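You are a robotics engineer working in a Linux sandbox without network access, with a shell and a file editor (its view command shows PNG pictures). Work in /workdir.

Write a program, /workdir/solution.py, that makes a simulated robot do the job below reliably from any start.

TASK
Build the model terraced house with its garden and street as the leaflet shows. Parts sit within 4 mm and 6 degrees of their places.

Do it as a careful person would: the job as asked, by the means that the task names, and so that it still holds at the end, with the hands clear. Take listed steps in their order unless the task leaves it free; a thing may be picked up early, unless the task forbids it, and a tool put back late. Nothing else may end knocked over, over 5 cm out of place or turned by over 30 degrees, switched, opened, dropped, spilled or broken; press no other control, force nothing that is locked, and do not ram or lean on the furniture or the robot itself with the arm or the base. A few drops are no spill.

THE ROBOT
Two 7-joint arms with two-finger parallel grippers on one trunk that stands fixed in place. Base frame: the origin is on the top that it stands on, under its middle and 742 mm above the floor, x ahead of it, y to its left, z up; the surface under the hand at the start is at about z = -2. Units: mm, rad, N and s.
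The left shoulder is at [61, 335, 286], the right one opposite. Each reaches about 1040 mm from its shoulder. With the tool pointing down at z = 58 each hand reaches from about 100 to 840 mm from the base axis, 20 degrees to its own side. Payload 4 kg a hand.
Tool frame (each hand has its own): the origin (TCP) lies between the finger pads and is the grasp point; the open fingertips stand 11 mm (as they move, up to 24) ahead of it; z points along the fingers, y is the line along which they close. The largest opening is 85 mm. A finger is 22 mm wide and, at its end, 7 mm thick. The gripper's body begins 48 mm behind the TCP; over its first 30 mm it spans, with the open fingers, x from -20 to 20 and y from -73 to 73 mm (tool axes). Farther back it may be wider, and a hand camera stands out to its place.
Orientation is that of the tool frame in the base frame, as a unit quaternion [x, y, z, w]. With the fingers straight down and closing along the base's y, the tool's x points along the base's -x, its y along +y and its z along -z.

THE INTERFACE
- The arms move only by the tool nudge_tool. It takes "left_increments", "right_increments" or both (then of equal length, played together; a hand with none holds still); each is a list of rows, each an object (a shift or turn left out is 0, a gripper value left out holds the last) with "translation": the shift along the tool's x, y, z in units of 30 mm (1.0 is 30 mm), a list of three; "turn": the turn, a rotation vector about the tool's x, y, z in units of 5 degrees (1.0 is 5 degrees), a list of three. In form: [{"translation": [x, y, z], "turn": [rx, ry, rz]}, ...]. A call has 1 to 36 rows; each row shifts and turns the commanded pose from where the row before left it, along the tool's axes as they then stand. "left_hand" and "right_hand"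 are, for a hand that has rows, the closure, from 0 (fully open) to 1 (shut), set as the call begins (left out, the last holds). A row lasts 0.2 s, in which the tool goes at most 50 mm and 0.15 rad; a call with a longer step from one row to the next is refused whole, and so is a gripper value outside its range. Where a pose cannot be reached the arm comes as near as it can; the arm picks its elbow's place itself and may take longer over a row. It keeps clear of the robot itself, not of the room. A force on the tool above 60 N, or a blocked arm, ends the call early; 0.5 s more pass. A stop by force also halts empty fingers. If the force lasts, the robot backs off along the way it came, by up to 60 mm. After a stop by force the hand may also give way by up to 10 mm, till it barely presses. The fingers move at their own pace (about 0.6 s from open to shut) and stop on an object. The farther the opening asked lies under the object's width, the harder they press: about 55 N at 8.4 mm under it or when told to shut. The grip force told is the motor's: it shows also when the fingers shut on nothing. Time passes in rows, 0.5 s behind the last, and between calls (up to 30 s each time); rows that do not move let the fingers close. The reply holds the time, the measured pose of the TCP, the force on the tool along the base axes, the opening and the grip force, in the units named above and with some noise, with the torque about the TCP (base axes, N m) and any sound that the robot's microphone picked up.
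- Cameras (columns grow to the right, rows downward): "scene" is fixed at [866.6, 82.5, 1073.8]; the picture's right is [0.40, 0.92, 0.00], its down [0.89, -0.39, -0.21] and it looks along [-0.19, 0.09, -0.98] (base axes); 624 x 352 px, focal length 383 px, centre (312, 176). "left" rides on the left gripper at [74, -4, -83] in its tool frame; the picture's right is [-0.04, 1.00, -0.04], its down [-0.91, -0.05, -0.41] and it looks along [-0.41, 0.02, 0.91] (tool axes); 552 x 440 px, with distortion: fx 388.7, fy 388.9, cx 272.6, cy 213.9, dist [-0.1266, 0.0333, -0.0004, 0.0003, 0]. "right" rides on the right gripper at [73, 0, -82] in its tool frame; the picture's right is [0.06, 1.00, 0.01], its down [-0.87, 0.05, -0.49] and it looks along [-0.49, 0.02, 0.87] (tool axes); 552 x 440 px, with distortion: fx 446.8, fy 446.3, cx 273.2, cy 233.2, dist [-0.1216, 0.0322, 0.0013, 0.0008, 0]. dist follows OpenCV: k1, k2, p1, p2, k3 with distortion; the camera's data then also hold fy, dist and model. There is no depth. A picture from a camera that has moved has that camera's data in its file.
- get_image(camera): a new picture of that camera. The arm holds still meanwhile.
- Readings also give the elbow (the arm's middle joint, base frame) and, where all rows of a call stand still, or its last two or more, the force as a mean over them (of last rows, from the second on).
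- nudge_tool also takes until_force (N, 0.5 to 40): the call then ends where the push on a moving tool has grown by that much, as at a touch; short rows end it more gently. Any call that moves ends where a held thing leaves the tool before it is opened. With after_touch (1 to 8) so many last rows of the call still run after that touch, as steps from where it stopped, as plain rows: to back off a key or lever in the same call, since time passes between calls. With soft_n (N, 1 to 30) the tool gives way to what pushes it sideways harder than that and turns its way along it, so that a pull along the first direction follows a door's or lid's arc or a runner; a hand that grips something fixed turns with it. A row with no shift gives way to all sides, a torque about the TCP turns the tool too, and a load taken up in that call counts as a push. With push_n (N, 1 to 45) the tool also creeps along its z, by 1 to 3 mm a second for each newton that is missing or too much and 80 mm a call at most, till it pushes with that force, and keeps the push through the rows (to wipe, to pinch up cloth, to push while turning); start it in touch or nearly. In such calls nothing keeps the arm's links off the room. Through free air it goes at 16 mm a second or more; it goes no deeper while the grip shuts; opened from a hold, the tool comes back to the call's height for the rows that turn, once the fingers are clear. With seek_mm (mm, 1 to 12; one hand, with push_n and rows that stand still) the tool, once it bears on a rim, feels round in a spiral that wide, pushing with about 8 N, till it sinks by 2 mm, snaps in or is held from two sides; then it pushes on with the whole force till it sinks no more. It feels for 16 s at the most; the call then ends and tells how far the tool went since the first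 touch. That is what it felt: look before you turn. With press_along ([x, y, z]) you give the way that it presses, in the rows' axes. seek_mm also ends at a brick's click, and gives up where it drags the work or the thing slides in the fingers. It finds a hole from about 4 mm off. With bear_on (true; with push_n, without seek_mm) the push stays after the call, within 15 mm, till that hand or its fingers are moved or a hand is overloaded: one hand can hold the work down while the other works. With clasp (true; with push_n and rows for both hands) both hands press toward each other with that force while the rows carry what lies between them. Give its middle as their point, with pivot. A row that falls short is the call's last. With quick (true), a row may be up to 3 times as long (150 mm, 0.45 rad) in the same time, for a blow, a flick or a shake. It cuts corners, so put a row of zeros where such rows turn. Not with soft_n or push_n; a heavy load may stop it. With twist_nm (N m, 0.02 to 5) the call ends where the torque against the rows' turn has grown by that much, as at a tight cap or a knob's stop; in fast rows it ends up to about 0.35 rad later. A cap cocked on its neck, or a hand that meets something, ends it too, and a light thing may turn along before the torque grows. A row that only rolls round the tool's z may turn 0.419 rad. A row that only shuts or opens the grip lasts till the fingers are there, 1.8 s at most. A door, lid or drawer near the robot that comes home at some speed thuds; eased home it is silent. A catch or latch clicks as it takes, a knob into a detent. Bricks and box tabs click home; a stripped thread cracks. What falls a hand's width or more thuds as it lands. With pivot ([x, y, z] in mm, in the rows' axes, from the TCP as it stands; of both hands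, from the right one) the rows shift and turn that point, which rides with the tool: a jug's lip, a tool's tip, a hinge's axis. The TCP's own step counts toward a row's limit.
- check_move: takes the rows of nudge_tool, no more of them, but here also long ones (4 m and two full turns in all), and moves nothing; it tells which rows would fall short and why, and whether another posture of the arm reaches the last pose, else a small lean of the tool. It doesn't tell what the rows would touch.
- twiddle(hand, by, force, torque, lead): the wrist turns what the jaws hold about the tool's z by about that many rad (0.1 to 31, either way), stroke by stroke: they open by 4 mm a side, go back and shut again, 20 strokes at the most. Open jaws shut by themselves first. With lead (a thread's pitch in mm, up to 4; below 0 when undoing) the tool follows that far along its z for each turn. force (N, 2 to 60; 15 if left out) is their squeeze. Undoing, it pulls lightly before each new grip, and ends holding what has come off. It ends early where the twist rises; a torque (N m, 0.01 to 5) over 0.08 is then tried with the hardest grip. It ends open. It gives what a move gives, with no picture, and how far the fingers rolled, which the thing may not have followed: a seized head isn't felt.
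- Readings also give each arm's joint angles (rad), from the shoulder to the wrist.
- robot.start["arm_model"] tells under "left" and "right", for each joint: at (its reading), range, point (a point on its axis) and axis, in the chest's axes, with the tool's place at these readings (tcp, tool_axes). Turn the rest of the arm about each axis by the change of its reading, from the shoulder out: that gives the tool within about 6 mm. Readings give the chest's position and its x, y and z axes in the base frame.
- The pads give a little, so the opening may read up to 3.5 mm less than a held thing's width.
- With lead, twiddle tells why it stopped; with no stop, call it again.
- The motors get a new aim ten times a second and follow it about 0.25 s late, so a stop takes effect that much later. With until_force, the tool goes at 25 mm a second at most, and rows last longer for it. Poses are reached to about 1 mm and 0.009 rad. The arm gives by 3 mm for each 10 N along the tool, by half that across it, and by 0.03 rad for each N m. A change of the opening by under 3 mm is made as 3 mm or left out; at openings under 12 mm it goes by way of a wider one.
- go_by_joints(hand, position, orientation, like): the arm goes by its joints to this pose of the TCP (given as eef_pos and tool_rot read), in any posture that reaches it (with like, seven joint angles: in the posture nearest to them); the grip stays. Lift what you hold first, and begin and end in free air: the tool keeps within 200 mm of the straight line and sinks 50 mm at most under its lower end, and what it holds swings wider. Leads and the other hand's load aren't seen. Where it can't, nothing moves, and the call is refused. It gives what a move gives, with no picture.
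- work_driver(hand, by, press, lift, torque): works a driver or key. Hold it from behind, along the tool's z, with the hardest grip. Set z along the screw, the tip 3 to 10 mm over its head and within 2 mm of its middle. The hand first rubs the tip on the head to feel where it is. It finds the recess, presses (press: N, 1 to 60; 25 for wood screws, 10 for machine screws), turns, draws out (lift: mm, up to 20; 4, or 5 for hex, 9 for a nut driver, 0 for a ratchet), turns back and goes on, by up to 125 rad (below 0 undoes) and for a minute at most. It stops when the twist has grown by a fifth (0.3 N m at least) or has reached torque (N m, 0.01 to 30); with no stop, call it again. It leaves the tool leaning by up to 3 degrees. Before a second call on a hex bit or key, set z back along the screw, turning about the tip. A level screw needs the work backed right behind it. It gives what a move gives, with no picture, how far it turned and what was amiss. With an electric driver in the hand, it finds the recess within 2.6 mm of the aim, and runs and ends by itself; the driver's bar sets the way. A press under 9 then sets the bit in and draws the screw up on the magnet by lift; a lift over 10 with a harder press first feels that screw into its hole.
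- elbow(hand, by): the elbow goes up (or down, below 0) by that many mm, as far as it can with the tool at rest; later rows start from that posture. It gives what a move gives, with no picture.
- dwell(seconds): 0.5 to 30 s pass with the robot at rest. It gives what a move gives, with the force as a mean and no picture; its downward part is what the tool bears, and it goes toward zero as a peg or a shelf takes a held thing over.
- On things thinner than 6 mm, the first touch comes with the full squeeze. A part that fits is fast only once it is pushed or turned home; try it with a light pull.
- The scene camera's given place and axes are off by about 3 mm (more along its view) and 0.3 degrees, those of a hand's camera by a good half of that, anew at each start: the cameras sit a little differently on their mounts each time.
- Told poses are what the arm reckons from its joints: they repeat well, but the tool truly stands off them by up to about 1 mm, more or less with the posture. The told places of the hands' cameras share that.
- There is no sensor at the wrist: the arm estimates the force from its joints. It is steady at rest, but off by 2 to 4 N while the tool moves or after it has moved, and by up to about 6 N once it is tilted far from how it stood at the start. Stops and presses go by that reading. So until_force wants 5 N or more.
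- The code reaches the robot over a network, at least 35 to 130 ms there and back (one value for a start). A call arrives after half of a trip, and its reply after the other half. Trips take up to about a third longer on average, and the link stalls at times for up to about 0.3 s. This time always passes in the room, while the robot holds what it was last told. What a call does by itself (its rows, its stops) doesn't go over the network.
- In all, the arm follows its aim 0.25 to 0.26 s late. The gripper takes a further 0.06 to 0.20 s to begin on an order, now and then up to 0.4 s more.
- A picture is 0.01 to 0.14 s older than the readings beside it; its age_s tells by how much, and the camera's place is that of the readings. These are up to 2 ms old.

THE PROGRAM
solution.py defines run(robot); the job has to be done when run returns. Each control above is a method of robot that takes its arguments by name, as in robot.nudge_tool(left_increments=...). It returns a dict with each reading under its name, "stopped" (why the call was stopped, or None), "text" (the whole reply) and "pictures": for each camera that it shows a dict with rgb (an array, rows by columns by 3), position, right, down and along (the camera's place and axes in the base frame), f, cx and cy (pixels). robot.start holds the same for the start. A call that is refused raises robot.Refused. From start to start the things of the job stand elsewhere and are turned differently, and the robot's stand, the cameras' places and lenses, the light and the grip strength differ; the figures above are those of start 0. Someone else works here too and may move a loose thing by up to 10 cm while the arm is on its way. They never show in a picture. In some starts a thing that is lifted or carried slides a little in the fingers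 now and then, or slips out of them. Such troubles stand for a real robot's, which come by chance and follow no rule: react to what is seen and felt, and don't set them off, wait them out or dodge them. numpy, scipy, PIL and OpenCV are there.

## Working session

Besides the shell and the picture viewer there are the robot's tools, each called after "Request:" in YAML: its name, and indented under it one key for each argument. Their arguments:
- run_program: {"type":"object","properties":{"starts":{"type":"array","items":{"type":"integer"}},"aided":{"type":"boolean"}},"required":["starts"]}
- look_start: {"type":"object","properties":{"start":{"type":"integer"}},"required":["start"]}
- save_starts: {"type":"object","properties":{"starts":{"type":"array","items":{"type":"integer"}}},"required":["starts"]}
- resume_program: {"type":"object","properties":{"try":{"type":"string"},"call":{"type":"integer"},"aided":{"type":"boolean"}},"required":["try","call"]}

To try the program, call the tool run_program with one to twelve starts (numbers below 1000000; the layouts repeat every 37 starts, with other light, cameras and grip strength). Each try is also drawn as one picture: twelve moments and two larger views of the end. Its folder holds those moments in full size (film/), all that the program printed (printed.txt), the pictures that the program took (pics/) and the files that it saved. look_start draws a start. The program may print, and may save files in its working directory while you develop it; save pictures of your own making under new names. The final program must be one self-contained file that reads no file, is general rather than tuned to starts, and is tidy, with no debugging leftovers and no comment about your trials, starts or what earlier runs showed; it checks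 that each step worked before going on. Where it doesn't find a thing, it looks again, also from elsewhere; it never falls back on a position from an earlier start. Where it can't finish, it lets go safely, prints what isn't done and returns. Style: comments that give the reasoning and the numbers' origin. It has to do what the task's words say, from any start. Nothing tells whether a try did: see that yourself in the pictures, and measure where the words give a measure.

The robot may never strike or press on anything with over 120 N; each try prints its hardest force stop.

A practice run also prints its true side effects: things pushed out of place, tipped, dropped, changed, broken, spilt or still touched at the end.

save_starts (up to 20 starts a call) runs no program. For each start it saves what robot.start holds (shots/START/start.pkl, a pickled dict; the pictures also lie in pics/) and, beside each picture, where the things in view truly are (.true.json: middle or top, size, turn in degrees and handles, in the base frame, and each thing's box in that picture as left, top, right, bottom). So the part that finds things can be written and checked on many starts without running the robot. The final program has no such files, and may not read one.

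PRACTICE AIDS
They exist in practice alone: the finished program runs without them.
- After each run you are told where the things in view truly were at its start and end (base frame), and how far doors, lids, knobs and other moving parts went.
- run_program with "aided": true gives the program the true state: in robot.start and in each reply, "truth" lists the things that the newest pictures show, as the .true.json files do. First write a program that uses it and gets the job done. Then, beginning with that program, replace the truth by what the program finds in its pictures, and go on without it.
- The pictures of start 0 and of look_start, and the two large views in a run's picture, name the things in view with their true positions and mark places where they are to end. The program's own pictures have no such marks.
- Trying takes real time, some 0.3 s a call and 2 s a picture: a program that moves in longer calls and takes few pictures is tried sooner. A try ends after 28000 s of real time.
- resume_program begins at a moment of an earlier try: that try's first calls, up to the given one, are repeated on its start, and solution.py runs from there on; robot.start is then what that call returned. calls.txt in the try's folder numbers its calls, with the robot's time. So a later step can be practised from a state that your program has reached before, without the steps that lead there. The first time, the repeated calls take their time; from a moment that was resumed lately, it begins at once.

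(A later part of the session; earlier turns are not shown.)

```bash
cd /workdir && cat src/05_arms.py
```

```text
# ---------------------------------------------------------------------------------------------
# The arms
# ---------------------------------------------------------------------------------------------

class Mishap(Exception):
    """A step has gone wrong; it can be tried again after a fresh look."""


def line(start, end, step=40.0, laps=0):
    """Poses, a row apart, along a straight line. The tool's z swings the shortest way while the
    tool rolls about it, with `laps` full turns added."""
    axis = np.cross(start[:3, 2], end[:3, 2])
    swing = unit(axis) * np.arctan2(length(axis), start[:3, 2] @ end[:3, 2])
    roll = turn_between(pose(turn=swing) @ start, end) @ end[:3, 2] + 2 * np.pi * laps
    shift = end[:3, 3] - start[:3, 3]
    count = int(np.ceil(max(length(shift) / step, np.hypot(length(swing), roll) / 0.14, 1)))
    shares = np.arange(1, count + 1)[:, None] / count
    path = poses(np.zeros(3), shares * swing) @ start @ poses(np.zeros(3), shares * roll * Z)
    path[:, :3, 3] = start[:3, 3] + shares * shift
    return list(path)


def pointing(position, z_axis, x_hint):
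    """The pose with this z axis whose x axis is nearest to the hint."""
    y_axis = unit(np.cross(z_axis, x_hint))
    return frame(position, np.cross(y_axis, unit(z_axis)), y_axis, unit(z_axis))


class Arm:
    """One arm: its readings, its kinematics, its camera and what it holds."""

    def __init__(self, side, start):
        self.side, told = side, start["arm_model"][side]
        chest = frame(start["chest position"], *start["chest axes"])
        self.zero, self.limits = np.array(told["at"]), np.array(told["range"]).T
        self.points, self.axes = apply(chest, told["point"]), unit(rotate(chest, told["axis"]))
        self.tool = squared(chest @ frame(told["tcp"], *told["tool_axes"]))
        self.shoulder, self.wrist = self.points[1], apply(inv(self.tool), self.points[5])
        bones = length(np.diff(self.points[[1, 3, 5]], axis=0))
        self.span = bones.sum() - 12                     # the elbow stays bent by some 20 degrees
        self.links = [Shape([(turned([(52, -45), (52, bone + 45)], sides=8), "white")], pitch=50) for bone in bones]
        # At rest the elbow is up, the wrist in the middle of its range, the hand high on its own side.
        self.rest = np.array([0.3 * np.sign(self.shoulder[1] * self.axes[0, 2]), 0.3, 0, 1.42, 0, 1.42, 0])
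        self.home = self.forward(self.rest)[0]
        self.mount = inv(self.tool) @ View(start["pictures"][side]).pose
        self.aside = 560.0                               # how far out to the side its joints may go
        self.load = self.source = None                   # the part held, and the pose it was taken from
        self.grip = self.hold = None                     # its pose in the tool frame: as planned, as measured
        self.read(start)

    def read(self, reply):
        turn = Rotation.from_quat(reply[self.side + "_tool_rot"]).as_rotvec()
        self.pose = pose(reply[self.side + "_eef_pos"], turn)
        self.joints = np.array(reply[self.side + "_joint angles"])
        self.width, self.force = reply[self.side + "_width"], np.array(reply[self.side + "_ft_force"])

    def forward(self, joints):
        """The tool's pose, a point on each joint's axis, and those axes."""
        turns = poses(np.zeros(3), self.axes * (joints - self.zero)[:, None])
        turns[:, :3, 3] = self.points - (turns[:, :3, :3] @ self.points[..., None])[..., 0]
        chain = np.array(list(itertools.accumulate(turns, np.matmul)))
        points, axes = (chain[:, :3, :3] @ np.dstack([self.points, self.axes])).transpose(2, 0, 1)
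        return chain[-1] @ self.tool, points + chain[:, :3, 3], axes

    def stretch(self, tools):
        """By how much the wrist would lie beyond the arm's span; negative within it."""
        return length(tools[..., :3, :3] @ self.wrist + tools[..., :3, 3] - self.shoulder) - self.span

    def slack(self, joints):
        """How near a joint comes to its limit."""
        return np.minimum(joints - self.limits[0], self.limits[1] - joints).min()

    def follow(self, joints, path):
        """The joint angles along a path, or None where the arm cannot follow it. Like the robot, this
        changes the angles as little as it can."""
        if self.stretch(np.array(path)).max() > 2:
            return None
        postures = []
        for target in path:
            for _ in range(8):
                tool, points, axes = self.forward(joints)
                miss = np.r_[(target - tool)[:3, 3] / 1000, turn_between(tool, target)]
                rates = np.vstack([np.cross(axes, tool[:3, 3] - points).T / 1000, axes.T])
                joints = joints + rates.T @ np.linalg.solve(rates @ rates.T + 1e-5 * np.eye(6), miss)
                if length(miss) < 0.01:
                    break
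            if length(miss) >= 0.01 or self.slack(joints) < 0.05 or np.abs(points[:, 1]).max() > self.aside:
                return None
            postures.append(joints)
        return postures

    def postures(self, tools):
        """The joint angles at these poses when the arm comes to them from rest, or None."""
        for laps in (0, 1, -1):
            path = [self.within_reach(tool) for tool in line(self.home, tools[0], laps=laps)[2::3]] + tools
            postures = self.follow(self.rest, path)
            if postures:
                return np.array(postures[-len(tools):])
        return None

    def strain(self, tools, things):
        """A cost for how near the joints are to their limits at these poses; infinite if the arm cannot
        get there or would touch a thing with its links."""
        postures = self.postures(tools)
        if postures is None or any(link.gap(things, 25) < 20 for link in self.body(tools[-1], postures[-1])[1:3]):
            return np.inf
        return (max(0.4 - self.slack(postures), 0) / 0.3) ** 2

    def hand(self, tool=None, width=None):
        return Thing("hand", hand_shape(round(self.width if width is None else width)),
                     self.pose if tool is None else tool)

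    def body(self, tool=None, joints=None):
        """The hand, the two long links and the load, now or at another pose."""
        hand = self.hand(tool)
        ends = self.forward(self.joints if joints is None else joints)[1][[1, 3, 5]]
        links = [Thing("link", link, pointing(a, b - a, Y)) for link, a, b in zip(self.links, ends, ends[1:])]
        return [hand, *links] + ([self.load.at(hand.pose @ self.hold)] if self.load else [])

    def unload(self):
        """Notes that the load is no longer held, and returns it."""
        part, self.load = self.load, None
        part.pose = self.pose @ self.hold
        return part

    def within_reach(self, tool):
        """The pose, drawn level toward the shoulder as far as the arm's span needs."""
        inward = pose(5 * unit((self.shoulder - tool[:3, 3]) * (1, 1, 0)))
        for _ in range(80):
            tool = inward @ tool if self.stretch(tool) > -5 else tool
        return tool

    def trim_camera(self, view):
        """Corrects the camera's told place, which is off by up to 4 mm, by where it sees the pads."""
        # The told axes are a little off too. At rest the hand faces the other way than at the start, and
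        # the mean of the two tellings is better than either.
        self.mount[:3, :3] = (pose(turn=turn_between(self.mount, inv(self.pose) @ view.told) / 2) @ self.mount)[:3, :3]
        pads, view.hands, view.pose = Thing("pads", pads_shape(self.width), self.pose), [], self.pose @ self.mount
        search(pads, [view], [], Play([], self.pose, 2, 0), (BROAD, BROAD, SOFT, SOFT, SHARP, SHARP), 300)
        fit([pads], [view], [Play([pads], self.pose, 2, 0)], reaches=(3, 2, 2, 1.5))
        self.mount = inv(pads.pose) @ view.pose

    def looking(self, eye, target, heading):
        """The tool pose that puts the camera at `eye`, with the target a little above the picture's
        middle (clear of the fingers) and the picture's top toward `heading`."""
        camera = pointing(eye, target - eye, np.cross(target - eye, heading)) @ pose(turn=-4 * DEG * X)
        return camera @ inv(self.mount)


class Rig:
    """Both arms, moving among the things that are known."""

    ROOM = 14.0                                          # mm kept clear on the way
    CEILING = 115.0                                      # clears any loose part, wherever it may have been put

    def __init__(self, robot):
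        self.robot, self.things = robot, []
        self.arms = self.left, self.right = Arm("left", robot.start), Arm("right", robot.start)

    def other(self, arm):
        return self.left if arm is self.right else self.right

    def obstacles(self, *but):
        return [thing for thing in self.things if thing not in (*but, self.left.load, self.right.load)]

    def note(self, reply):
        for arm in self.arms:
            arm.read(reply)
        return reply["stopped"]

    def picture(self, arm=None):
        """A new view from an arm's camera, or from the scene camera."""
        camera = arm.side if arm else "scene"
        view = View(self.robot.get_image(camera=camera)["pictures"][camera])
        if arm:
            view.arm, view.pose = arm, arm.pose @ arm.mount
            view.hands = [arm.hand(), *self.other(arm).body()[:3]]
        else:
            view.hands = [*self.left.body()[:3], *self.right.body()[:3]]
        return view

    def move(self, arm, path, **options):
        """Takes the tool through the poses, a row each. Returns why it stopped early, or None."""
        steps = [inv(a) @ b for a, b in zip([arm.pose, *path], path)]
        rows = [{"translation": (step[:3, 3] / 30).tolist(),
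                 "turn": (turn_between(np.eye(4), step) / (5 * DEG)).tolist()} for step in steps]
        for first in range(0, len(rows), 36):
            stopped = self.note(self.robot.nudge_tool(**{arm.side + "_increments": rows[first:first + 36]}, **options))
            if arm.load and (arm.width < 1.5 or "left the tool" in (stopped or "")):
                raise Mishap(f"the {arm.unload().name} has slipped out")
            if stopped:
                return stopped
        return None

    def settle(self, arm, goal):
        """Takes the tool to a pose nearby as exactly as it goes, which is to about half a millimetre. On each
        base axis the arm saves up steps of under 1 mm or half a degree, so it goes by a pose aside on all."""
        if not near(arm.pose, goal, 3, 2):
            self.move(arm, line(arm.pose, goal, 5) + [goal], until_force=8)
        for _ in range(4):
            turn = turn_between(arm.pose, goal)
            askew, off = np.abs(turn).max() > 0.3 * DEG, length((arm.pose - goal)[:3, 3] * (1, 1, 0.4)) > 0.55
            if not (askew or off) or not near(arm.pose, goal, 3, 2):
                return
            end = about(goal, -turn * (not askew))
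            aside = pose((2.3, 2.3, 2.3)) @ about(end, np.full(3, 1.1 * DEG * askew))
            self.move(arm, [aside, aside, end, end, end])

    def set_width(self, arm, width):
        self.move(arm, [arm.pose], **{arm.side + "_hand": float(np.clip(1 - width / WIDEST, 0, 1))})

    def room(self, arm, tool, joints):
        """The narrowest gap, up to ROOM, between an arm, with its load, and the things and the other arm."""
        things, partner, gap = self.obstacles(), self.other(arm).body(), self.ROOM
        for piece in arm.body(tool, joints):
            # The robot's own guard keeps the arms farther apart than they need be.
            gap = piece.gap(partner, piece.gap(things, gap) + 15) - 15
        return gap

    def way_out(self, arm, tool, joints, headroom):
        """The nearest pose with room all round, and overhead, that a straight line reaches without closing in
        on anything."""
        here = self.room(arm, tool, joints)
        ways = [Z, -tool[:3, 2], *unit(ring(1, 1, sides=8)[1:]), *unit(ring(1, 0.3, sides=8)[1:])]
        for distance, way in itertools.product((0, 15, 30, 55, 90, 140, 200), ways):
            out = pose(distance * way) @ tool
            if (arm.stretch(out) < 0
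                    and all(self.room(arm, raised(out, up), joints) >= self.ROOM for up in range(0, headroom + 1, 15))
                    and all(self.room(arm, step, joints) > min(here, 4) - 0.7 for step in line(tool, out, 7))):
                return out
        return None

    def route(self, arm, goal, headroom):
        """A clear path to a pose: slowly out of and into tight spots and, in between, straight or else up,
        across and down, as low as will do."""
        arrival = arm.postures([goal])
        if arrival is None or self.room(arm, goal, arrival[0]) < 1:
            return None
        first, last = self.way_out(arm, arm.pose, arm.joints, headroom), self.way_out(arm, goal, arrival[0], headroom)
        if first is None or last is None:
            return None
        ways, lowest = [[first, last]], max(first[2, 3], last[2, 3])
        for height, upright in itertools.product(np.arange(lowest, max(lowest + 60, 430), 50), (False, True)):
            ends = [pointing(end[:3, 3], -Z, end[:3, 0]) if upright else end for end in (first, last)]
            ways.append([arm.within_reach(raised(end, height - end[2, 3])) for end in ends])

        def leg(start, end, step=40, laps=0):
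            # The arm follows late and cuts corners, so the path rests for a row at each.
            return line(start, end, step, laps) + [end] if laps or not near(start, end, 0.1, 0.1) else []

        def clear(tool, joints):
            afield = min(length((tool - end)[:2, 3]) for end in (first, last)) > 60
            low = min(piece.corners[:, 2].min() for piece in arm.body(tool, joints)) < self.CEILING
            return not (afield and low) and self.room(arm, tool, joints) > self.ROOM - 2

        # The wrist is to roll the way round that leaves it some slack for the next move.
        for slack, (up, over), laps in itertools.product((min(arm.slack(arrival) - 0.1, 0.3), 0), ways, (0, 1, -1)):
            out, across = leg(arm.pose, first, 12), [first] + leg(first, up) + leg(up, over, laps=laps) + leg(over, last, 30)
            path = out + across + leg(last, goal, 10)
            postures = arm.follow(arm.joints, path)
            if postures and arm.slack(postures[-1]) > slack:
                checks = [(tool, joints) for a, b, joints in zip(across, across[1:], postures[len(out) + 1:])
                          for tool in line(a, b, 14)]
                if all(clear(tool, joints) for tool, joints in checks[::4] + checks):
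                    return path
        return None

    def travel(self, arm, goal):
        """Takes the tool to a pose by a clear path. Says whether it got there."""
        path = self.route(arm, goal, 0) or self.route(arm, goal, 150)
        if not path:
            return False
        # Rows are steps from the pose as read, so errors add up: the last stretch starts from a new reading.
        far = max([0] + [i for i, tool in enumerate(path[:-1]) if tool is path[i - 1]])
        return not any(self.move(arm, part) for part in (path[:far + 1], path[far + 1:])) and near(arm.pose, goal, 4, 2)

    def straighten(self, arm):
        """Goes to the rest posture by the joints, out of whatever posture the arm is in."""
        self.note(self.robot.go_by_joints(hand=arm.side, position=arm.home[:3, 3].tolist(), like=arm.rest.tolist(),
                                          orientation=Rotation.from_matrix(arm.home[:3, :3]).as_quat().tolist()))

    def park(self, arm):
        """Takes an arm to rest. Its elbow wanders over many moves, and is put back here."""
        parked = near(arm.pose, arm.home, 10, 3) or self.travel(arm, arm.home)
        if parked and np.abs(arm.joints - arm.rest).max() > 0.3:
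            self.straighten(arm)
        if parked and not arm.load and arm.width < WIDEST - 3:
            self.set_width(arm, WIDEST)                  # out of the camera's way
        return parked

    def clear_away(self):
        """Takes both arms to rest. One that finds no clear way feels its way upward first."""
        for _ in range(6):
            stuck = [arm for arm in 2 * self.arms if not self.park(arm)]
            for arm in [arm for arm in self.arms if stuck.count(arm) == 2]:
                if arm.pose[2, 3] > 330:
                    self.straighten(arm)
                else:
                    self.move(arm, line(arm.pose, arm.within_reach(raised(arm.pose, 70)), 5), until_force=8)

    def go(self, arm, goal):
        """Takes the tool to a pose; where there is no way, first the other arm goes to rest, then this one."""
        if not (self.travel(arm, goal) or self.park(self.other(arm)) and self.travel(arm, goal)
                or self.park(arm) and self.travel(arm, goal)):
            dump(self, "route", arm=arm.side, goal=goal)  # DEV
            raise Mishap(f"there is no clear way for the {arm.side} arm")

    def look_down(self, arm, target, height):
        """A view of a point from above; the camera leans from the robot's side where it has to."""
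        outward = unit((target - arm.shoulder) * (1, 1, 0))
        for _ in range(2):
            for back, higher in itertools.product((0, 50, 100, 160, 230), (0, 60, 120)):
                eye = target + (height + higher) * Z - back * outward
                if self.travel(arm, arm.looking(eye, target, X + outward * back / 50)):
                    self.move(arm, [arm.pose])
                    return self.picture(arm)
            self.park(self.other(arm))
        return None

    def nearer_arm(self, point):
        return min(self.arms, key=lambda arm: length(arm.shoulder - point) + 1000 * bool(arm.load))

    def look_round(self, centre, radius):
        """Five views from above that together cover a circle."""
        arm, targets = self.nearer_arm(centre), centre + ring(radius * 0.55, 0, sides=5)[:-1]
        views = [self.look_down(arm, target, 260 + radius / 2) for target in targets]
        self.park(arm)
        return [view for view in views if view]
```

```bash
cd /workdir && cat src/06_finder.py
```

```text
# ---------------------------------------------------------------------------------------------
# Finding the things
# ---------------------------------------------------------------------------------------------

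class Unfinished(Exception):
    """Something stands in the way of the job that the program cannot put right."""


# How many of each part the kit holds, and how well such a part usually matches its model. Large
# things are looked for first, so that none is taken for a smaller one.
KIT = {"roof": (1, 0.55), "long wall": (4, 0.65), "plain wall": (4, 0.6), "bay window": (1, 0.75),
       "bay roof": (1, 0.65), "railing": (2, 0.55), "pillar box": (1, 0.6), "stack": (1, 0.7), "path": (1, 0.6),
       "tree": (1, 0.5), "lamp": (1, 0.38), "pot": (2, 0.6)}
LONG_WALLS = ("door wall", "yard wall", "window wall", "window wall")
FOUND, SURE = 0.62, 0.85                                 # of the usual match; chance gives up to half
BOARD_FOUND = 0.35                                       # plot and mat match by 0.45 or more, by chance up to 0.27


def usual_match(name):
    return KIT.get(name, KIT["long wall"])[1]


def fallen_attitudes(name):
    """How a part may have fallen. A wall may come to lean at any angle on whatever is beside it."""
    if name.endswith("wall"):
        return [pose(turn=side * angle * DEG * X) for angle in (90, 78, 65, 50, 35, 18)
                for side in ((1, -1) if name in ONE_WAY else (1,))]
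    return [toppled(model(name, 1.0), down) for down in ((X,) if name in ROUND else (X, -X, Y, -Y))]


class Table(Rig):
    """The arms and what is known of the things on the table."""

    def __init__(self, robot):
        super().__init__(robot)
        self.scale = 0.96                                # the middle of the kit's sizes, till measured
        self.plot = self.mat = self.leaflet = None
        self.missing = []                                # kinds of parts that are not found at present
        self.feet = []                                   # where those last stood
        self.built = {}                                  # the parts that are in their places, and those places

    def find_large(self, name, views, middle, half_sides, step, others=()):
        """Roughly finds the plot, the mat or the leaflet."""
        shape = model(name, 1.0 if name == "leaflet" else self.scale)
        trials = sweep(shape, views, lattice(*half_sides, step) + middle, spun(shape, np.eye(4), period(name), 1.4 * step),
                       SOFT if step < 10 and len(views) == 1 else BROAD, wanted=8, middle_shows=name == "leaflet")
        found = [Thing(name, shape, where) for where in trials]
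        for thing in found:
            play = Play([], thing.pose, (6, 6, 3), (0, 0, 1.5), 0.02 * (name != "leaflet"))
            thing.merit = search(thing, views, others, play, CLOSING_IN)
        return max(found, key=lambda thing: thing.merit)

    def lay_out(self, views):
        self.plot = self.find_large("plot", views, 550 * X, (280, 450), 8)
        beside = self.plot.pose[:3, 3] * (1, 1, 0) - MAT_HEIGHT * Z
        self.mat = self.find_large("bare mat", views, beside, (160, 300), 12, [self.plot])
        self.leaflet = self.find_large("leaflet", views[:1], beside - 300 * X, (220, 450), 12, [self.plot])
        self.things = [self.plot, self.mat, self.leaflet]
        for arm in self.arms:    # the table ends about 100 mm past the mat, and furniture stands close beside it
            arm.aside = max(arm.aside, np.sign(arm.shoulder[1]) * self.mat.middle[1] + self.mat.shape.high[0] + 100)

    def measure_kit(self, views):
        """Fits the plot, the mat and the leaflet to the hands' views. The plot gives the kit's size."""
        plot, mat, leaflet = self.plot, self.mat, self.leaflet
        rounds = (BROAD, BROAD, SOFT, SOFT, SHARP, SHARP)
        for spread in (1.0, 0.3):
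            search(plot, views, [], Play([], plot.pose, 7 * spread, (0, 0, spread), 0.015 * spread), rounds, 250)
        # The pads have fixed where each camera sits; it may yet be turned a little about them.
        mounts = [Play([view for view in views if view.arm is arm], inv(arm.mount), 0, (0.02, 0.02, 0.15), own=True)
                  for arm in self.arms]
        fit([plot], views, [Play([plot], plot.pose, 3, (0, 0, 1), 0.02)]
            + mounts + [Play([view], view.pose, 0.2, 0.02) for view in views], reaches=(3, 2, 2, 1.5))
        for arm, mount in zip(self.arms, mounts):
            arm.mount = arm.mount @ mount.change
        self.scale = round(self.scale * length(plot.pose[:3, 0]), 4)
        for thing in (plot, mat):
            thing.shape, thing.pose = model(thing.name, self.scale), squared(thing.pose)
        mat.pose[2, 3] = plot.corners[:, 2].min()
        leaflet.pose[2, 3] = mat.corners[:, 2].min()
        for spread in (1.0, 0.3):
            search(mat, views, [plot], Play([], mat.pose, (8 * spread, 8 * spread, 0), (0, 0, spread)), rounds)
            search(leaflet, views, [plot], Play([], leaflet.pose, (15 * spread, 40 * spread, 0), (0, 0, 4 * spread)),
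                   rounds, 300)
        mat.name, mat.shape = "mat", model("mat", self.scale)
        mat.pose = max(mat.pose, mat.pose @ pose(turn=np.pi * Z), key=lambda way: likelihood(mat.at(way), views, [plot]))
        search(mat, views, [plot], Play([], mat.pose, (1.5, 1.5, 0), (0, 0, 0.2)))
        self.things.append(Thing("table", Shape([(box(900, 900, (-30, 0)), "wood")], pitch=100), leaflet.pose.copy()))

    @staticmethod
    def past_rim(points, board):
        """How far points lie outside the mat or the plot, seen from above; negative on it."""
        return (np.abs(apply(inv(board.pose), points)) - board.shape.high)[..., :2].max(-1)

    def on_ground(self, points):
        """The points on the plot, the mat or the table that lie under these."""
        points = np.array(points, float)
        points[..., 2] = np.select([self.past_rim(points, board) < 0 for board in (self.plot, self.mat)],
                                   [self.plot.pose[2, 3], self.mat.pose[2, 3]], self.leaflet.pose[2, 3])
        return points

    def may_tilt(self, thing):
        """Whether a part has fallen, or hangs so far over the mat's rim that it tips."""
        return (thing.pose[2, 2] < np.cos(3 * DEG)
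                or self.past_rim(thing.corners, self.mat).min() < 1 and self.past_rim(thing.middle, self.mat) > -2)

    def resting_play(self, thing, mm):
        """The play of a part on the ground."""
        tilts, turn = self.may_tilt(thing), mm / thing.shape.radius / DEG
        return Play([thing], pose(thing.middle), (mm, mm, mm if tilts else 0.4), (turn * tilts, turn * tilts, turn))

    def set_on_ground(self, thing):
        """Puts right what the pictures leave open: a part neither floats nor sinks in."""
        points = apply(thing.pose, thing.shape.cage)
        off_rims = np.min([np.abs(self.past_rim(points, board)) for board in (self.plot, self.mat)], axis=0) > 2
        sunk = (self.on_ground(points) - points)[off_rims, 2]
        if len(sunk) and (sunk.max() > -4 or not self.may_tilt(thing)):
            thing.pose = raised(thing.pose, sunk.max())
        if thing.name in ROUND and thing.pose[2, 2] < 0.9:       # lying, it is to be pinched along its level y
            thing.pose = pointing(thing.pose[:3, 3], thing.pose[:3, 2], Z)
        # Some parts, lying down, look much the same either way round; but the foot has stayed near where it stood.
        if self.feet and thing.name.endswith(("wall", "pot", "stack", "bay window")):
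            thing.pose = min(thing.pose, thing.pose @ pose(2 * thing.shape.middle, np.pi * Y),
                             key=lambda way: length(self.feet - way[:2, 3]).min() + 2 * way[2, 3])

    def candidates(self, name, views, places, attitudes, wanted):
        """Likely poses for a part, best first, that none of the other things has taken."""
        shape, others, found = model(name, self.scale), self.obstacles(), []
        for other in others:
            local = apply(inv(other.pose), places + 5 * Z)
            inside = ((local > other.shape.low) & (local < other.shape.high)).all(1)
            inside[inside] = other.shape.outside(local[inside]) < -1
            places = places[~inside]
        for attitude in attitudes:
            span = period(name) if attitude[2, 2] > 0.999 else 2 * np.pi
            found += [Thing(name, shape, where) for where in
                      sweep(shape, views, places, spun(shape, attitude, span, 5), wanted=wanted)]
        for thing in found:
            # A long part matches fairly well all along its length, so that way is searched most widely.
            sliding = (shape.high - shape.low) * 0.1 * (np.abs(thing.pose[2, :3]) < 0.3)
            for play in (Play([], thing.pose, sliding, 0), self.resting_play(thing, 2)):
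                thing.merit = search(thing, self.showing(thing, views), others, play, (SOFT,) * 3, 50) / usual_match(name)
        return sorted(found, key=lambda thing: -thing.merit)

    @staticmethod
    def showing(thing, views, count=5):
        """The nearest views that have a thing in them."""
        views = [view for view in views if view.covers(np.vstack([thing.corners, thing.middle])).any()]
        return sorted(views, key=lambda view: length(view.eye - thing.middle))[:count]

    def judge(self, thing, views, *but):
        """Notes and returns how well a thing matches the views, given what else stands around."""
        match = Match(thing, self.showing(thing, views), self.obstacles(thing, *but))
        thing.merit = (match(thing.pose[None], SHARP)[0] + match(thing.pose[None], SOFT)[0]) / 2 / usual_match(thing.name)
        return thing.merit

    def free(self, thing, *but):
        return not any(thing.overlaps(other) for other in self.obstacles(*but) if other.name not in ("mat", "table"))

    def best_of(self, candidates, views, best):
        """The candidate that matches best once refined, if it beats the best so far. Only those that stand a
        chance are refined."""
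        for thing in [thing for thing in candidates if self.free(thing)][:12]:
            if best and thing.merit < best.merit - 0.15:
                break
            search(thing, self.showing(thing, views), self.obstacles(), self.resting_play(thing, 1.5))
            fit([thing], self.showing(thing, views), [self.resting_play(thing, 1.5)], self.obstacles(), (3, 2, 2))
            if self.judge(thing, views) > (best.merit if best else 0) and self.free(thing):
                best = thing
        return best

    def find_parts(self, views, places, fallen):
        """Looks at these places for the parts that are missing: standing or, if allowed, lying or leaning."""
        places, explained = self.on_ground(places), []
        for name in sorted(self.missing, key=list(KIT).index):
            for view, thing in itertools.product(views, self.obstacles(*explained)):
                view.explain(thing, self.obstacles(thing))
            explained, best = self.obstacles(), None
            for attitudes, wanted in [([np.eye(4)], 10), ([np.eye(4)], 90), (fallen_attitudes(name), 8)][:2 + fallen]:
                if not (best and best.merit > SURE):
                    best = self.best_of(self.candidates(name, views, places, attitudes, wanted), views, best)
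            log("  find", name, best and (best.middle, best.pose[2, :3], round(best.merit, 2)))
            if best and best.merit > FOUND:
                self.set_on_ground(best)
                self.things.append(best)
                self.missing.remove(name)

    def tell_walls_apart(self, views):
        """Names the long walls by where their panes are, and finds the door wall's front."""
        walls = [thing for thing in self.things if thing.name == "long wall"]

        def evidence(wall, name, turn):
            # Against any wall and in any light, a pane's log(blue / red) is higher by 0.3 or more.
            # This is how much of that ratio's variance such panes would explain.
            named, total = Thing(name, model(name, self.scale), wall.pose @ pose(turn=turn * Z)), 0.0
            shape, spots = named.shape, apply(named.pose, named.shape.spots)
            for view in views:
                area = (rotate(named.pose, shape.spot_normals * Y) * unit(view.eye - spots)).sum(1)
                shown = (area > 0.05) & view.shows(named, spots, self.obstacles(wall))
                if shown.sum() > 20:
                    u, v = view.project(spots[shown])[0].round().astype(int).T
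                    blue = np.log(view.rgb[v, u] + 10.0) @ (-1, 0, 1)
                    panes = 0.3 * (shape.spot_colours[shown] == list(COLOURS).index("glass"))
                    total += area[shown].sum() * (blue.var() - (blue - panes).var())
            return total

        readings = [{name: max(evidence(wall, name, turn) for turn in (0, np.pi)) for name in set(LONG_WALLS)}
                    for wall in walls]
        log("walls", [np.array([r[n] for n in LONG_WALLS[:3]]) for r in readings])
        unnamed = Counter(LONG_WALLS) - Counter(thing.name for thing in self.things)
        names = max(itertools.permutations(unnamed.elements()),
                    key=lambda names: sum(reading[name] for reading, name in zip(readings, names)))
        for wall, name in zip(walls, names):
            wall.name, wall.shape = name, model(name, self.scale)
            wall.pose = max(wall.pose, wall.pose @ pose(turn=np.pi * Z), key=lambda way: self.judge(wall.at(way), views, wall))

    def look_over(self, wider):
        """Views of the whole mat in three staggered rows, so that no line of sight repeats."""
        views = []
        for arm in (self.right, self.left):
            ways = np.sign(apply(inv(self.mat.pose), arm.shoulder + 2 * Y * arm.shoulder))    # to this arm's corner
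            for x, y in ((430, 160), (260, 170), (90, 150), (130, 0), (300, 20), (450, 10),
                         (410, -130), (240, -120), (70, -135)):
                views.append(self.look_down(arm, apply(self.mat.pose, ways * (x, y, 0) * (1 + wider)), 335 * (1 + wider)))
            self.park(arm)
        return [view for view in views if view]

    def survey(self):
        """Finds the plot, the mat, the leaflet and every part."""
        for arm in (self.right, self.left):
            self.straighten(arm)
            self.set_width(arm, 50)
            arm.trim_camera(self.picture(arm))
            self.set_width(arm, WIDEST)
        views = []
        for wider in (0, 0.1, 0.2):
            self.lay_out([self.picture(), *views])
            views = self.look_over(wider)
            self.measure_kit(views)
            self.missing = [name for name, (count, _) in KIT.items() for _ in range(count)]
            log("survey", self.scale, [(t.name, t.pose[:3, 3], round(likelihood(t, views, self.things[:3]), 2)) for t in self.things[:3]])
            if min(likelihood(board, views, [self.plot]) for board in (self.plot, self.mat)) > BOARD_FOUND - wider / 2:
                self.find_parts(views, self.all_over(100 + 400 * wider), wider > 0)
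            if not self.missing:
                break
        if not self.loose():
            raise Unfinished("the kit is not to be found")
        self.tell_walls_apart(views)

    def all_over(self, margin):
        return apply(self.mat.pose, lattice(*(self.mat.shape.high[:2] + margin), 4))

    def loose(self):
        return [thing for thing in self.obstacles(*self.built) if thing.name in (*KIT, *LONG_WALLS)]

    def share_shown(self, thing, view):
        return len(view.outline(thing, self.obstacles())[0]) / max(len(view.outline(thing, None)[0]), 1)

    def review(self, arm, part, lost=False):
        """Looks at a part and its neighbours afresh, and finds again those that have moved, or the part
        itself if it is lost. Says whether all was as thought."""
        view, gone = self.look_down(arm, self.on_ground(part.middle), 290), [part] * lost
        for thing in self.loose() if view else ():
            whole = self.share_shown(thing, view)
            if thing not in gone and whole > (0.4 if thing is part else 0.85):
                trial = thing.at(thing.pose)
                search(trial, [view], self.obstacles(thing), Play([], trial.pose, (1, 1, 0.3), 0), (SOFT, SHARP), 30)
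                if self.judge(trial, [view], thing) < FOUND * min(thing.merit, 1) * (1 if thing is part else 0.75):
                    gone.append(thing)
                if thing is part or trial.merit < 0.7: log("  review", thing.name, round(whole, 2), round(trial.merit, 2), (trial.pose - thing.pose)[:3, 3], view.n)  # DEV
        if gone:
            self.find_again(gone)
        return not gone

    def find_again(self, gone):
        """Looks for things round about where they last were, then farther afield."""
        for thing in gone:
            self.things.remove(thing)
            self.missing.append(thing.name if thing.name in KIT else "long wall")
        self.feet, spots = [thing.pose[:2, 3] for thing in gone], self.on_ground([thing.middle for thing in gone])
        centre = (spots.min(0) + spots.max(0)) / 2
        for radius in length(spots - centre).max() + np.array([125, 200]):
            if self.missing:
                views, places = self.look_round(centre, radius), lattice(radius, radius, 4)
                self.find_parts(views, centre + places[length(places) < radius], True)
                self.tell_walls_apart(views)
        if self.missing:
            self.find_anywhere()

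    def find_anywhere(self):
        """Looks all over the mat, and around it, for the parts that are missing."""
        views = self.look_over(0.1)
        self.find_parts(views, self.all_over(160), True)
        self.tell_walls_apart(views)
```

```bash
cd /workdir && cat src/07_grips.py src/08_handling.py
```

```text
# ---------------------------------------------------------------------------------------------
# Choosing grips
# ---------------------------------------------------------------------------------------------

def wall_pinches(half):
    return [(Y, box(half, 2, (0, WALL_HEIGHT))), (Z, box(half, 2, (0, WALL_HEIGHT)))]


# Where a part can be pinched: the line along which the fingers close, and the block between them.
PINCHES = {
    **{name: wall_pinches(66.4) for name in LONG_WALLS},
    "plain wall": wall_pinches(46.4),
    "roof": [(Y, box(18, 3, (49.5, 62.5)))],
    "bay window": [(X, box(24, (0, 12), (0, 46))), (Y, box(15, 12, (0, 46)))],
    "bay roof": [(X, box(26, (0, 5), (0, 11))), (Y, box(17, (-14, 12), (0, 11)))],
    "path": [(axis, box(13, 21, (0, 10))) for axis in (X, Y)],
    "stack": [(axis, box(11, 20, (0, 24))) for axis in (X, Y)],
    "railing": [(axis, box(34, 6, (0, 12.7))) for axis in (X, Y)],
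    "pot": [(Y, box(3, 7.3, (0, 19)))],
    "pillar box": [(Y, box(3, 10.2, (24, 40)))],
    "tree": [(Y, box(4, 14.7, (31, 49)))],
    "lamp": [(Y, box(4, 7.3, (0, 13))), (Y, box(2.5, 2.8, (20, 60))), (Y, box(2, 8.3, (66, 80)))],
}


def deepest(tool, low, high):
    """For each axis, how far along the tool's z the fingertips may go to stay a millimetre within a box."""
    along = tool[:3, 2]
    room = np.where(along > 0, high - tool[:3, 3], tool[:3, 3] - low) - 1.1 - PAD_HALF_WIDTH * np.abs(tool[:3, 0])
    return np.where(np.abs(along) > 0.4, room / np.maximum(np.abs(along), 0.4), np.inf)


def askew(wall, tool, poor):
    """Kin of a grip on a wall's top edge and foot, for a wall that has fallen awkwardly: friction holds it even
    if the pads are askew to it by some 20 degrees, or reach only half way down the edges."""
    for skew, shallower in itertools.product(np.arange(-20, 21, 5) * DEG, (0, 1)):
        sunk = np.sign(tool[1, 2]) * (wall.middle[2] * abs(np.sin(skew)) - shallower) * Y
        yield (pose(wall.middle, skew * X) @ pose(sunk - wall.middle) @ tool,
               (wall.high - wall.low) @ (0, abs(np.sin(skew)), np.cos(skew)), poor + 4 * abs(skew) + 0.6 * shallower)


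@lru_cache(maxsize=None)
def grips(name, scale):
    """All grips on a part: the tool's poses in the part's frame, the openings and how poor each is."""
    found, shape = [], model(name, scale)
    shares = np.array([0.15, 0.3] if name in ROUND else [0.15, 0.3, 0.5, 0.7, 0.85, 0.95])
    for axis, block in PINCHES[name]:
        low, high = block.min(0) * scale, block.max(0) * scale
        width, counts = (high - low) @ axis, np.where(axis, 1, np.ceil(high - low)).astype(int)
        face = low + (high - low) * (np.indices(counts).reshape(3, -1).T + 0.5) / counts    # a point a square mm
        for angle, share in itertools.product(np.arange(0, 360, 5) * DEG, np.r_[0, shares, -shares]):
            along = rotate(pose(turn=angle * axis), Y if axis[2] else -Z)
            axes = frame((low + high) / 2, np.cross(axis, along), axis, along)
            across, _, deep = apply(inv(axes), face).T
            aside = (across.max() + PAD_HALF_WIDTH - 3) * share
            axes, under = axes @ pose(aside * X), np.abs(across - aside) < PAD_HALF_WIDTH
            first, last = deep[under].min() - 0.5, deep[under].max() + 0.5
            # The tips stop short of the face that the part would rest on; leaning, of either such face.
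            floor, either = deepest(axes, low, high)[np.abs(along).argmax()], deepest(axes, shape.low, shape.high).min()
            for tip in {*np.minimum(floor, first + np.array([20, 15, 11])), *np.minimum((last, either), first + 20)}:
                touched = face[under & (deep < tip)]
                if len(touched) >= min(len(face) / 4, 50 - 22 * axis[2]):
                    lever = length((touched.mean(0) - shape.middle)[:2])
                    poor = 60 / len(touched) + (lever / 30) ** 2 + abs(aside) / 200 + 0.12 * (tip > floor - 1)
                    tool = axes @ pose((tip - fingertip(width)) * Z)
                    found.append((tool, width, poor))
                    if axis[2] and round(angle / DEG) % 15 == 0 and abs(along[1]) > 0.7:
                        found += askew(shape, tool, poor)
    found += [(tool @ pose(turn=np.pi * Z), width, poor) for tool, width, poor in found if name in ONE_WAY]
    return tuple(np.array(column) for column in zip(*found))


def symmetries(name):
    return poses(np.zeros(3), np.outer(np.arange(0, 2 * np.pi - 0.01, period(name) or 20 * DEG), Z))


def backed(tool, distance):
    return tool @ pose(-distance * Z)


class Stance(NamedTuple):
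    """One way to hold a part: the tool's pose, the part's pose in it, and the opening for the approach."""
    cost: float
    tool: np.ndarray = None
    hold: np.ndarray = None
    width: float = 0.0
    opening: float = 0.0


class Access:
    """The ways in which a hand can come to a part at one pose, hold it and lift it by `rise`."""

    def __init__(self, part, scale, others, rise):
        self.part, self.rise = part, rise
        self.others = [other for other in others if length(other.middle - part.middle) < other.shape.radius + 450]
        self.grips, self.widths, self.poorness = grips(part.name, scale)
        self.tools = part.pose @ symmetries(part.name) @ self.grips[:, None]
        self.rough, self.crowding = lru_cache(None)(self.rough), lru_cache(None)(self.crowding)

    def shun(self, tools):
        """Makes grips the poorer, the more their attitude is like that of these."""
        for tool in tools:
            unlike = ((self.grips - tool)[:, :3, :3] ** 2).sum((1, 2))
            self.poorness = self.poorness + 0.5 * np.exp(-unlike / 0.05)

    def rough(self, arm):
        """For each grip and each way round, the cost of leaning, stretching and reaching to the other arm's side."""
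        lean = np.arccos(np.clip(-self.tools[..., 2, 2], -1, 1)) / DEG
        stretch = np.maximum(arm.stretch(backed(self.tools, 30)), arm.stretch(raised(self.tools, self.rise)))
        across = np.maximum(-self.tools[..., 1, 3] * np.sign(arm.shoulder[1]), 0)
        # The tips stay above what the part rests on, unless it is in the air. On a round part they close level.
        slopes, widths = np.abs(self.tools[..., 2, :3]), self.widths[:, None]
        tips = (self.tools[..., 2, 3] - PAD_HALF_WIDTH * slopes[..., 0] - (widths / 2 + 7) * slopes[..., 1]
                - fingertip(widths) * slopes[..., 2])
        floor = self.part.corners[:, 2].min() - 17 * (self.part.pose[2, 2] < 0.9)    # it may have fallen on the mat's bars
        above = (tips > floor) & (slopes[..., 1] < (0.2 if self.part.name in ROUND else 1))
        return np.where((lean < 62) & (stretch < -3) & (above | (self.rise == 0)),
                        (lean / 50) ** 2 + (np.maximum(stretch + 40, 0) / 60) ** 2 + (across / 300) ** 4, np.inf)

    def crowding(self, grip, way):
        """The cost of what crowds the hand as it comes and goes, and the opening to come with."""
        tool, width, best = self.tools[grip, way], self.widths[grip], (np.inf, 0.0)
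        shut = Thing("hand", hand_shape(round(width + 1)), tool)
        if shut.gap(self.others, 1) < 0.7 or shut.gap([self.part], 0) < -0.3:
            return best
        lifted = 7.0
        for height in np.linspace(5, self.rise, int(self.rise / 12) + 1) if self.rise else ():
            lifted = shut.at(raised(tool, height)).gap(self.others, lifted)
        for spare in (16, 8) if lifted > 1.5 else ():
            opening, gap = min(width + spare, WIDEST), lifted
            for distance in (5, 15, 30, 45):
                gap = Thing("hand", hand_shape(round(opening)), backed(tool, distance)).gap(self.others, gap)
            if gap > 1.5:
                best = min(best, (((7 - gap) / 4) ** 2 + (16 - spare) / 50, opening))
        return (best[0] + self.hidden(tool), best[1]) if best[1] else best

    def hidden(self, tool):
        """The share of the part that other things hide from the hand's camera."""
        spots = apply(self.part.pose, self.part.shape.spots[:40])
        alone, among = (in_sight(apply(tool, CAMERA), spots, self.part, others).sum() for others in ([], self.others))
        return 1 - among / max(alone, 1)

    def stance(self, arm, grip, limit=np.inf):
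        """The best way round for this arm and grip, if it costs under the limit."""
        best, rough = Stance(limit), self.rough(arm)[grip]
        for way in np.argsort(rough):
            if rough[way] >= best.cost - 0.03:
                break
            crowding, opening = self.crowding(grip, way)
            if rough[way] + crowding < best.cost:
                tool = self.tools[grip, way]
                cost = rough[way] + crowding + arm.strain([raised(tool, self.rise), tool], self.others)
                if cost < best.cost:
                    best = Stance(cost, tool, inv(self.grips[grip]), self.widths[grip], opening)
        return best if best.cost < limit else Stance(np.inf)


class Plan(NamedTuple):
    cost: float
    arm: Arm
    stances: list


def best_grip(arms, *accesses, least=np.inf):
    """The arm, and its stances with one grip, that serve all these accesses best; or None."""
    poorness, best = accesses[0].poorness, None
    bounds = np.array([poorness + sum(access.rough(arm).min(1) for access in accesses) for arm in arms])
    for tried, (side, grip) in enumerate(zip(*np.unravel_index(np.argsort(bounds, axis=None), bounds.shape))):
        if bounds[side, grip] >= least - min(0.1 + 0.01 * tried, 0.4):    # good enough
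            break
        cost, stances = poorness[grip], []
        for access in accesses:
            stances.append(access.stance(arms[side], grip, least - cost))
            cost += stances[-1].cost
            if cost >= least:
                break
        else:
            best, least = Plan(cost, arms[side], stances), cost
    return best


# ---------------------------------------------------------------------------------------------
# Picking parts up and putting them down
# ---------------------------------------------------------------------------------------------

class Handler(Table):
    """Gets a part into a hand, however it lies, with a grip that will do for its place."""

    LIFT = 30.0                                          # mm straight up, which clears the mat's fittings

    def __init__(self, robot):
        super().__init__(robot)
        self.part = None                                 # the part being worked on

    def access(self, part, where, rise, also=()):
        return Access(part.at(where), self.scale, [*self.obstacles(part), *also], rise)

    def sight(self, arm, part, stance, standoff, play):
        """Brings the open hand close to a part, and makes sure of the part's pose from there, within the play.
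        Returns the tool's pose for the grip."""
        self.set_width(arm, min(stance.opening + 25, WIDEST))      # wider at first, to see past the fingers
        self.go(arm, backed(stance.tool, standoff))
        self.move(arm, [arm.pose])
        view, others, expected = self.picture(arm), self.obstacles(part), stance.tool @ stance.hold
        seen = part.at(expected)
        play.members = [seen]
        search(seen, [view], others, play, (BROAD, SOFT, SOFT), 80)
        fit([seen], [view], [play], others, (4, 3, 2))
        match = likelihood(seen, [view], others) / usual_match(part.name)
        log("  hover", view.n, round(match, 2), seen.middle - part.at(expected).middle, turn_between(expected, seen.pose) / DEG)
        snap(self, [view], [part], seen.pose)  # DEV
        if match < 0.45 or not near(seen.pose, expected, 3.5 * play.spread[0], 12):
            raise Mishap(f"the {part.name} is not where it was")
        part.pose = seen.pose
        self.set_width(arm, stance.opening)
        return seen.pose @ inv(stance.hold)

    def grip(self, arm, part, stance, tool):
        """Brings the fingers gently round a part, and shuts them on it."""
        way_in = line(arm.pose, backed(tool, 25), 5) + line(backed(tool, 25), tool, 4)
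        self.move(arm, way_in + [tool], until_force=8)
        if near(arm.pose, tool, 2.5, 2):
            tips = apply(tool, box(PAD_HALF_WIDTH, stance.width / 2, [fingertip(stance.width)] * 2))
            clear = (tips - self.on_ground(tips))[:, 2].min()
            if clear < 2:
                # A flat part leaves no height to spare, so the ground is felt for. The tips swing down as they shut.
                swing = (fingertip(stance.width) - fingertip(arm.width)) * -tool[2, 2]
                if self.move(arm, line(arm.pose, raised(arm.pose, -clear - swing - 4), 1.3), until_force=6):
                    log("  ground", round(arm.pose[2, 3] - (tool[2, 3] - clear - swing), 2))
                    tool = raised(tool, arm.pose[2, 3] + swing + 0.5 - tool[2, 3])
                self.move(arm, [raised(arm.pose, tool[2, 3] - arm.pose[2, 3] + extra) for extra in (2.5, 1.3, 0, 0)])
            self.set_width(arm, 0)
            log("  shut", arm.width, round(stance.width, 1), (arm.pose - tool)[:3, 3])
            # The opening may read up to 3.5 mm less than the width held.
            if max(stance.width - 3.5, 1.5) < arm.width < stance.width + 2:
                arm.load, arm.source, arm.grip, arm.hold = part, part.pose, stance.hold, stance.hold
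                return
            self.set_width(arm, stance.opening)
        self.move(arm, line(arm.pose, backed(arm.pose, 45), 10))
        raise Mishap(f"the fingers did not get a proper hold of the {part.name}")

    def take(self, arm, part, stance):
        """Grips a part that stands or lies free, and lifts it clear of the ground."""
        self.part, inside = part, fingertip(stance.opening) - apply(stance.hold, part.shape.corners)[:, 2].min()
        tool = self.sight(arm, part, stance, min(inside, 45) + 20, Play([], pose(part.middle), (1.3, 1.3, 0), (0, 0, 1)))
        self.grip(arm, part, stance, tool)
        unstuck = raised(arm.pose, 6)
        self.move(arm, line(arm.pose, unstuck, 2) + line(unstuck, raised(arm.pose, self.LIFT), 6))

    def let_go(self, arm, opening):
        """Opens the fingers and draws them off the part."""
        part = arm.unload()
        self.set_width(arm, opening)
        self.move(arm, line(arm.pose, backed(arm.pose, 45), 10))
        return part

    def lower(self, arm, target):
        """Lowers the load straight down till it bears: slowly at first, and again where it is due to.
        Returns how far above the target it then is."""
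        start, goal = arm.pose, target @ inv(arm.hold)
        drop = start[2, 3] - goal[2, 3]
        depths = [0.0]
        while depths[-1] < drop + 4:
            depths.append(depths[-1] + (3.5 if 7 < depths[-1] < drop - 12 else 1.2))
        before = arm.force  # DEV
        for first in range(1, len(depths), 12):          # each call steers back onto the line
            stretch = [raised(start, -depth) for depth in depths[first:first + 12]]
            # A touch just as a call ends shows only in the height.
            if self.move(arm, stretch, until_force=6) or arm.pose[2, 3] > stretch[-1][2, 3] + 1.5:
                break
        log("  lower", round(drop, 1), "left", round(arm.pose[2, 3] - goal[2, 3], 1), arm.force - before, (arm.pose - start)[:2, 3])
        return arm.pose[2, 3] - goal[2, 3]

    def stages(self, part, attitude, shunned=0):
        """Poses for a part in this attitude, at various headings, on free spots of the mat: within easy reach,
        and away from a point to be shunned."""
        span = 2 * np.pi if attitude[2, 2] < 0.9 else period(part.name) or 0.1
        ways = poses(np.zeros(3), np.outer(np.arange(0, span, np.pi / 4), Z)) @ spun(part.shape, attitude, 0, 1)
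        ways = sorted(pose(-self.plot.pose[:3, 3]) @ self.plot.pose @ ways, key=lambda way: round(way[0, 2], 1))
        spots = apply(self.mat.pose, lattice(*(self.mat.shape.high[:2] - 45), 20))
        taken = np.vstack([apply(other.pose, other.shape.cage[::3]) for other in self.obstacles(part)])
        taken, spots = KDTree(taken[taken[:, 2] > self.mat.pose[2, 3] + 3, :2]), spots[self.past_rim(spots, self.plot) > 0]
        stages = poses(spots, np.zeros(3))[:, None] @ ways
        outline = stages[..., None, :2, :] @ np.insert(part.shape.cage[::8], 3, 1, axis=1)[..., None]
        room = taken.query(outline[..., 0])[0].min(-1)
        stretch = np.min([length(spots - arm.shoulder) for arm in self.arms], axis=0)
        cost = stretch / 4 + length(spots - self.plot.middle) / 8 - 2 * np.minimum(room.max(1), 40)
        cost[(room.max(1) < 15) | (length(spots - shunned) < 130)] = np.inf
        for _ in range(6):
            best = cost.argmin()
            if np.isfinite(cost[best]):
                yield from (stage for stage in stages[best, room[best] >= 15] if self.free(part.at(stage), part))
            cost[length(spots - spots[best]) < 60] = np.inf

    def put_aside(self, arm):
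        """Stands the load on a free spot or, failing that, puts it back where it was."""
        opening = min(arm.width + 10, WIDEST)
        for spot in [stage @ way for stage in self.stages(arm.load, np.eye(4)) for way in symmetries(arm.load.name)] + [arm.source]:
            tool = spot @ inv(arm.hold)
            if arm.hand(raised(tool, 3), opening).gap(self.obstacles(), 1) >= 1 and self.travel(arm, raised(tool, 20)):
                self.lower(arm, spot)
                self.let_go(arm, opening)
                return
        raise Mishap(f"there is no room to put the {arm.load.name} down")

    def empty_hands(self):
        """Puts down whatever is held, and takes the arms to rest."""
        for arm in self.arms:
            self.clear_away()
            if arm.load:
                self.put_aside(arm)
        self.clear_away()

    def shift(self, part, stage, plan):
        """Moves a loose part to another spot."""
        _, arm, (up, down) = plan
        log(" shift", part.name, stage[:3, 3], stage[:3, 2], arm.side)
        self.take(arm, part, up)
        self.go(arm, raised(down.tool, 20))
        self.lower(arm, down.tool @ down.hold)
        self.let_go(arm, down.opening).pose = stage

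    def restage(self, part, placing, least):
        """Sets a part on a free spot, so turned that one grip takes it from there to its place. A fallen part is
        left lying if that will do, since it might fall again. Says whether there is such a spot."""
        picking = self.access(part, part.pose, self.LIFT)
        lying = list(self.stages(part, pose(-part.pose[:3, 3]) @ part.pose))[:3] if part.pose[2, 2] < 0.9 else []
        # Failing all else, a fallen part is at least laid with its top toward the arms, for another move from there.
        for stage, last_move in [(stage, True) for stage in (*lying, *self.stages(part, np.eye(4)))] + [
                (stage, False) for stage in lying]:
            staging = self.access(part, stage, self.LIFT)
            plan = best_grip(self.arms, picking, staging)
            if plan and (not last_move or best_grip(self.arms, placing, staging, least=least)):
                self.shift(part, stage, plan)
                return True
        return False

    def make_room(self, part):
        """Stands the nearest loose thing that crowds a part on a free spot. Says whether there is such a thing."""
        for other in sorted(self.loose(), key=lambda other: other.gap([part], 50)):
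            if other is not part and other.gap([part], 50) < 50:
                picking = self.access(other, other.pose, self.LIFT)
                for stage in self.stages(other, np.eye(4), part.middle):
                    plan = best_grip(self.arms, picking, self.access(other, stage, self.LIFT))
                    if plan:
                        self.shift(other, stage, plan)
                        return True
        return False

    def hand_over(self, part, placing):
        """Picks a lying part up with one hand, and passes it to the other. Returns that arm and its stance at
        the place, or None where the part has no room for two hands."""
        picking, options = self.access(part, part.pose, self.LIFT), []
        for (taker, giver), aside in itertools.product((self.arms, self.arms[::-1]), (0, -9, 9)):
            # They meet high between the arms, with the part's top toward the taker and its upper side toward the giver.
            toward = [np.sign(arm.shoulder[1]) * Y + Z for arm in (taker, giver)]
            turn = Rotation.align_vectors(toward, [Z, part.pose[2, :3] + 0.01 * Y], [1, 0.001])[0].as_rotvec()
            meeting = pose((520, 0, 300), turn) @ pose(-part.shape.middle)
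            kept_free = Shape([(box(19, 25, (0, 150)) + part.shape.middle + aside * X, "black")])
            giving = best_grip([giver], picking, self.access(part, meeting, 0, [Thing("hand", kept_free, meeting)]))
            if giving:
                hand = giver.hand(giving.stances[1].tool, giving.stances[1].opening)
                # The two arms' reckonings differ by up to 4 mm.
                either = [hand.at(pose(error * meeting[:3, 0]) @ hand.pose) for error in (-5, 5)]
                taking = best_grip([taker], placing, self.access(part, meeting, 0, either))
                options += [(giving, taking)] * bool(taking)
        if not options:
            return None
        giving, taking = min(options, key=lambda plans: plans[0].cost + plans[1].cost)
        (_, giver, (up, give)), (_, taker, (down, take)) = giving, taking
        log(" handover", giver.side, round(giving.cost, 2), round(taking.cost, 2), inv(up.hold)[:3, 3], inv(take.hold)[:3, 3], take.tool[:3, 2])
        self.take(giver, part, up)
        self.park(taker)
        self.go(giver, give.tool)
        play = Play([], pose(part.at(take.tool @ take.hold).middle - take.tool[:3, 3]) @ take.tool, (2.5, 2.5, 1), (3, 1, 1))
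        self.grip(taker, part, take, self.sight(taker, part, take, 70, play))
        self.let_go(giver, give.opening)
        self.move(taker, line(taker.pose, backed(taker.pose, 50), 15))
        self.park(giver)
        return taker, down
```

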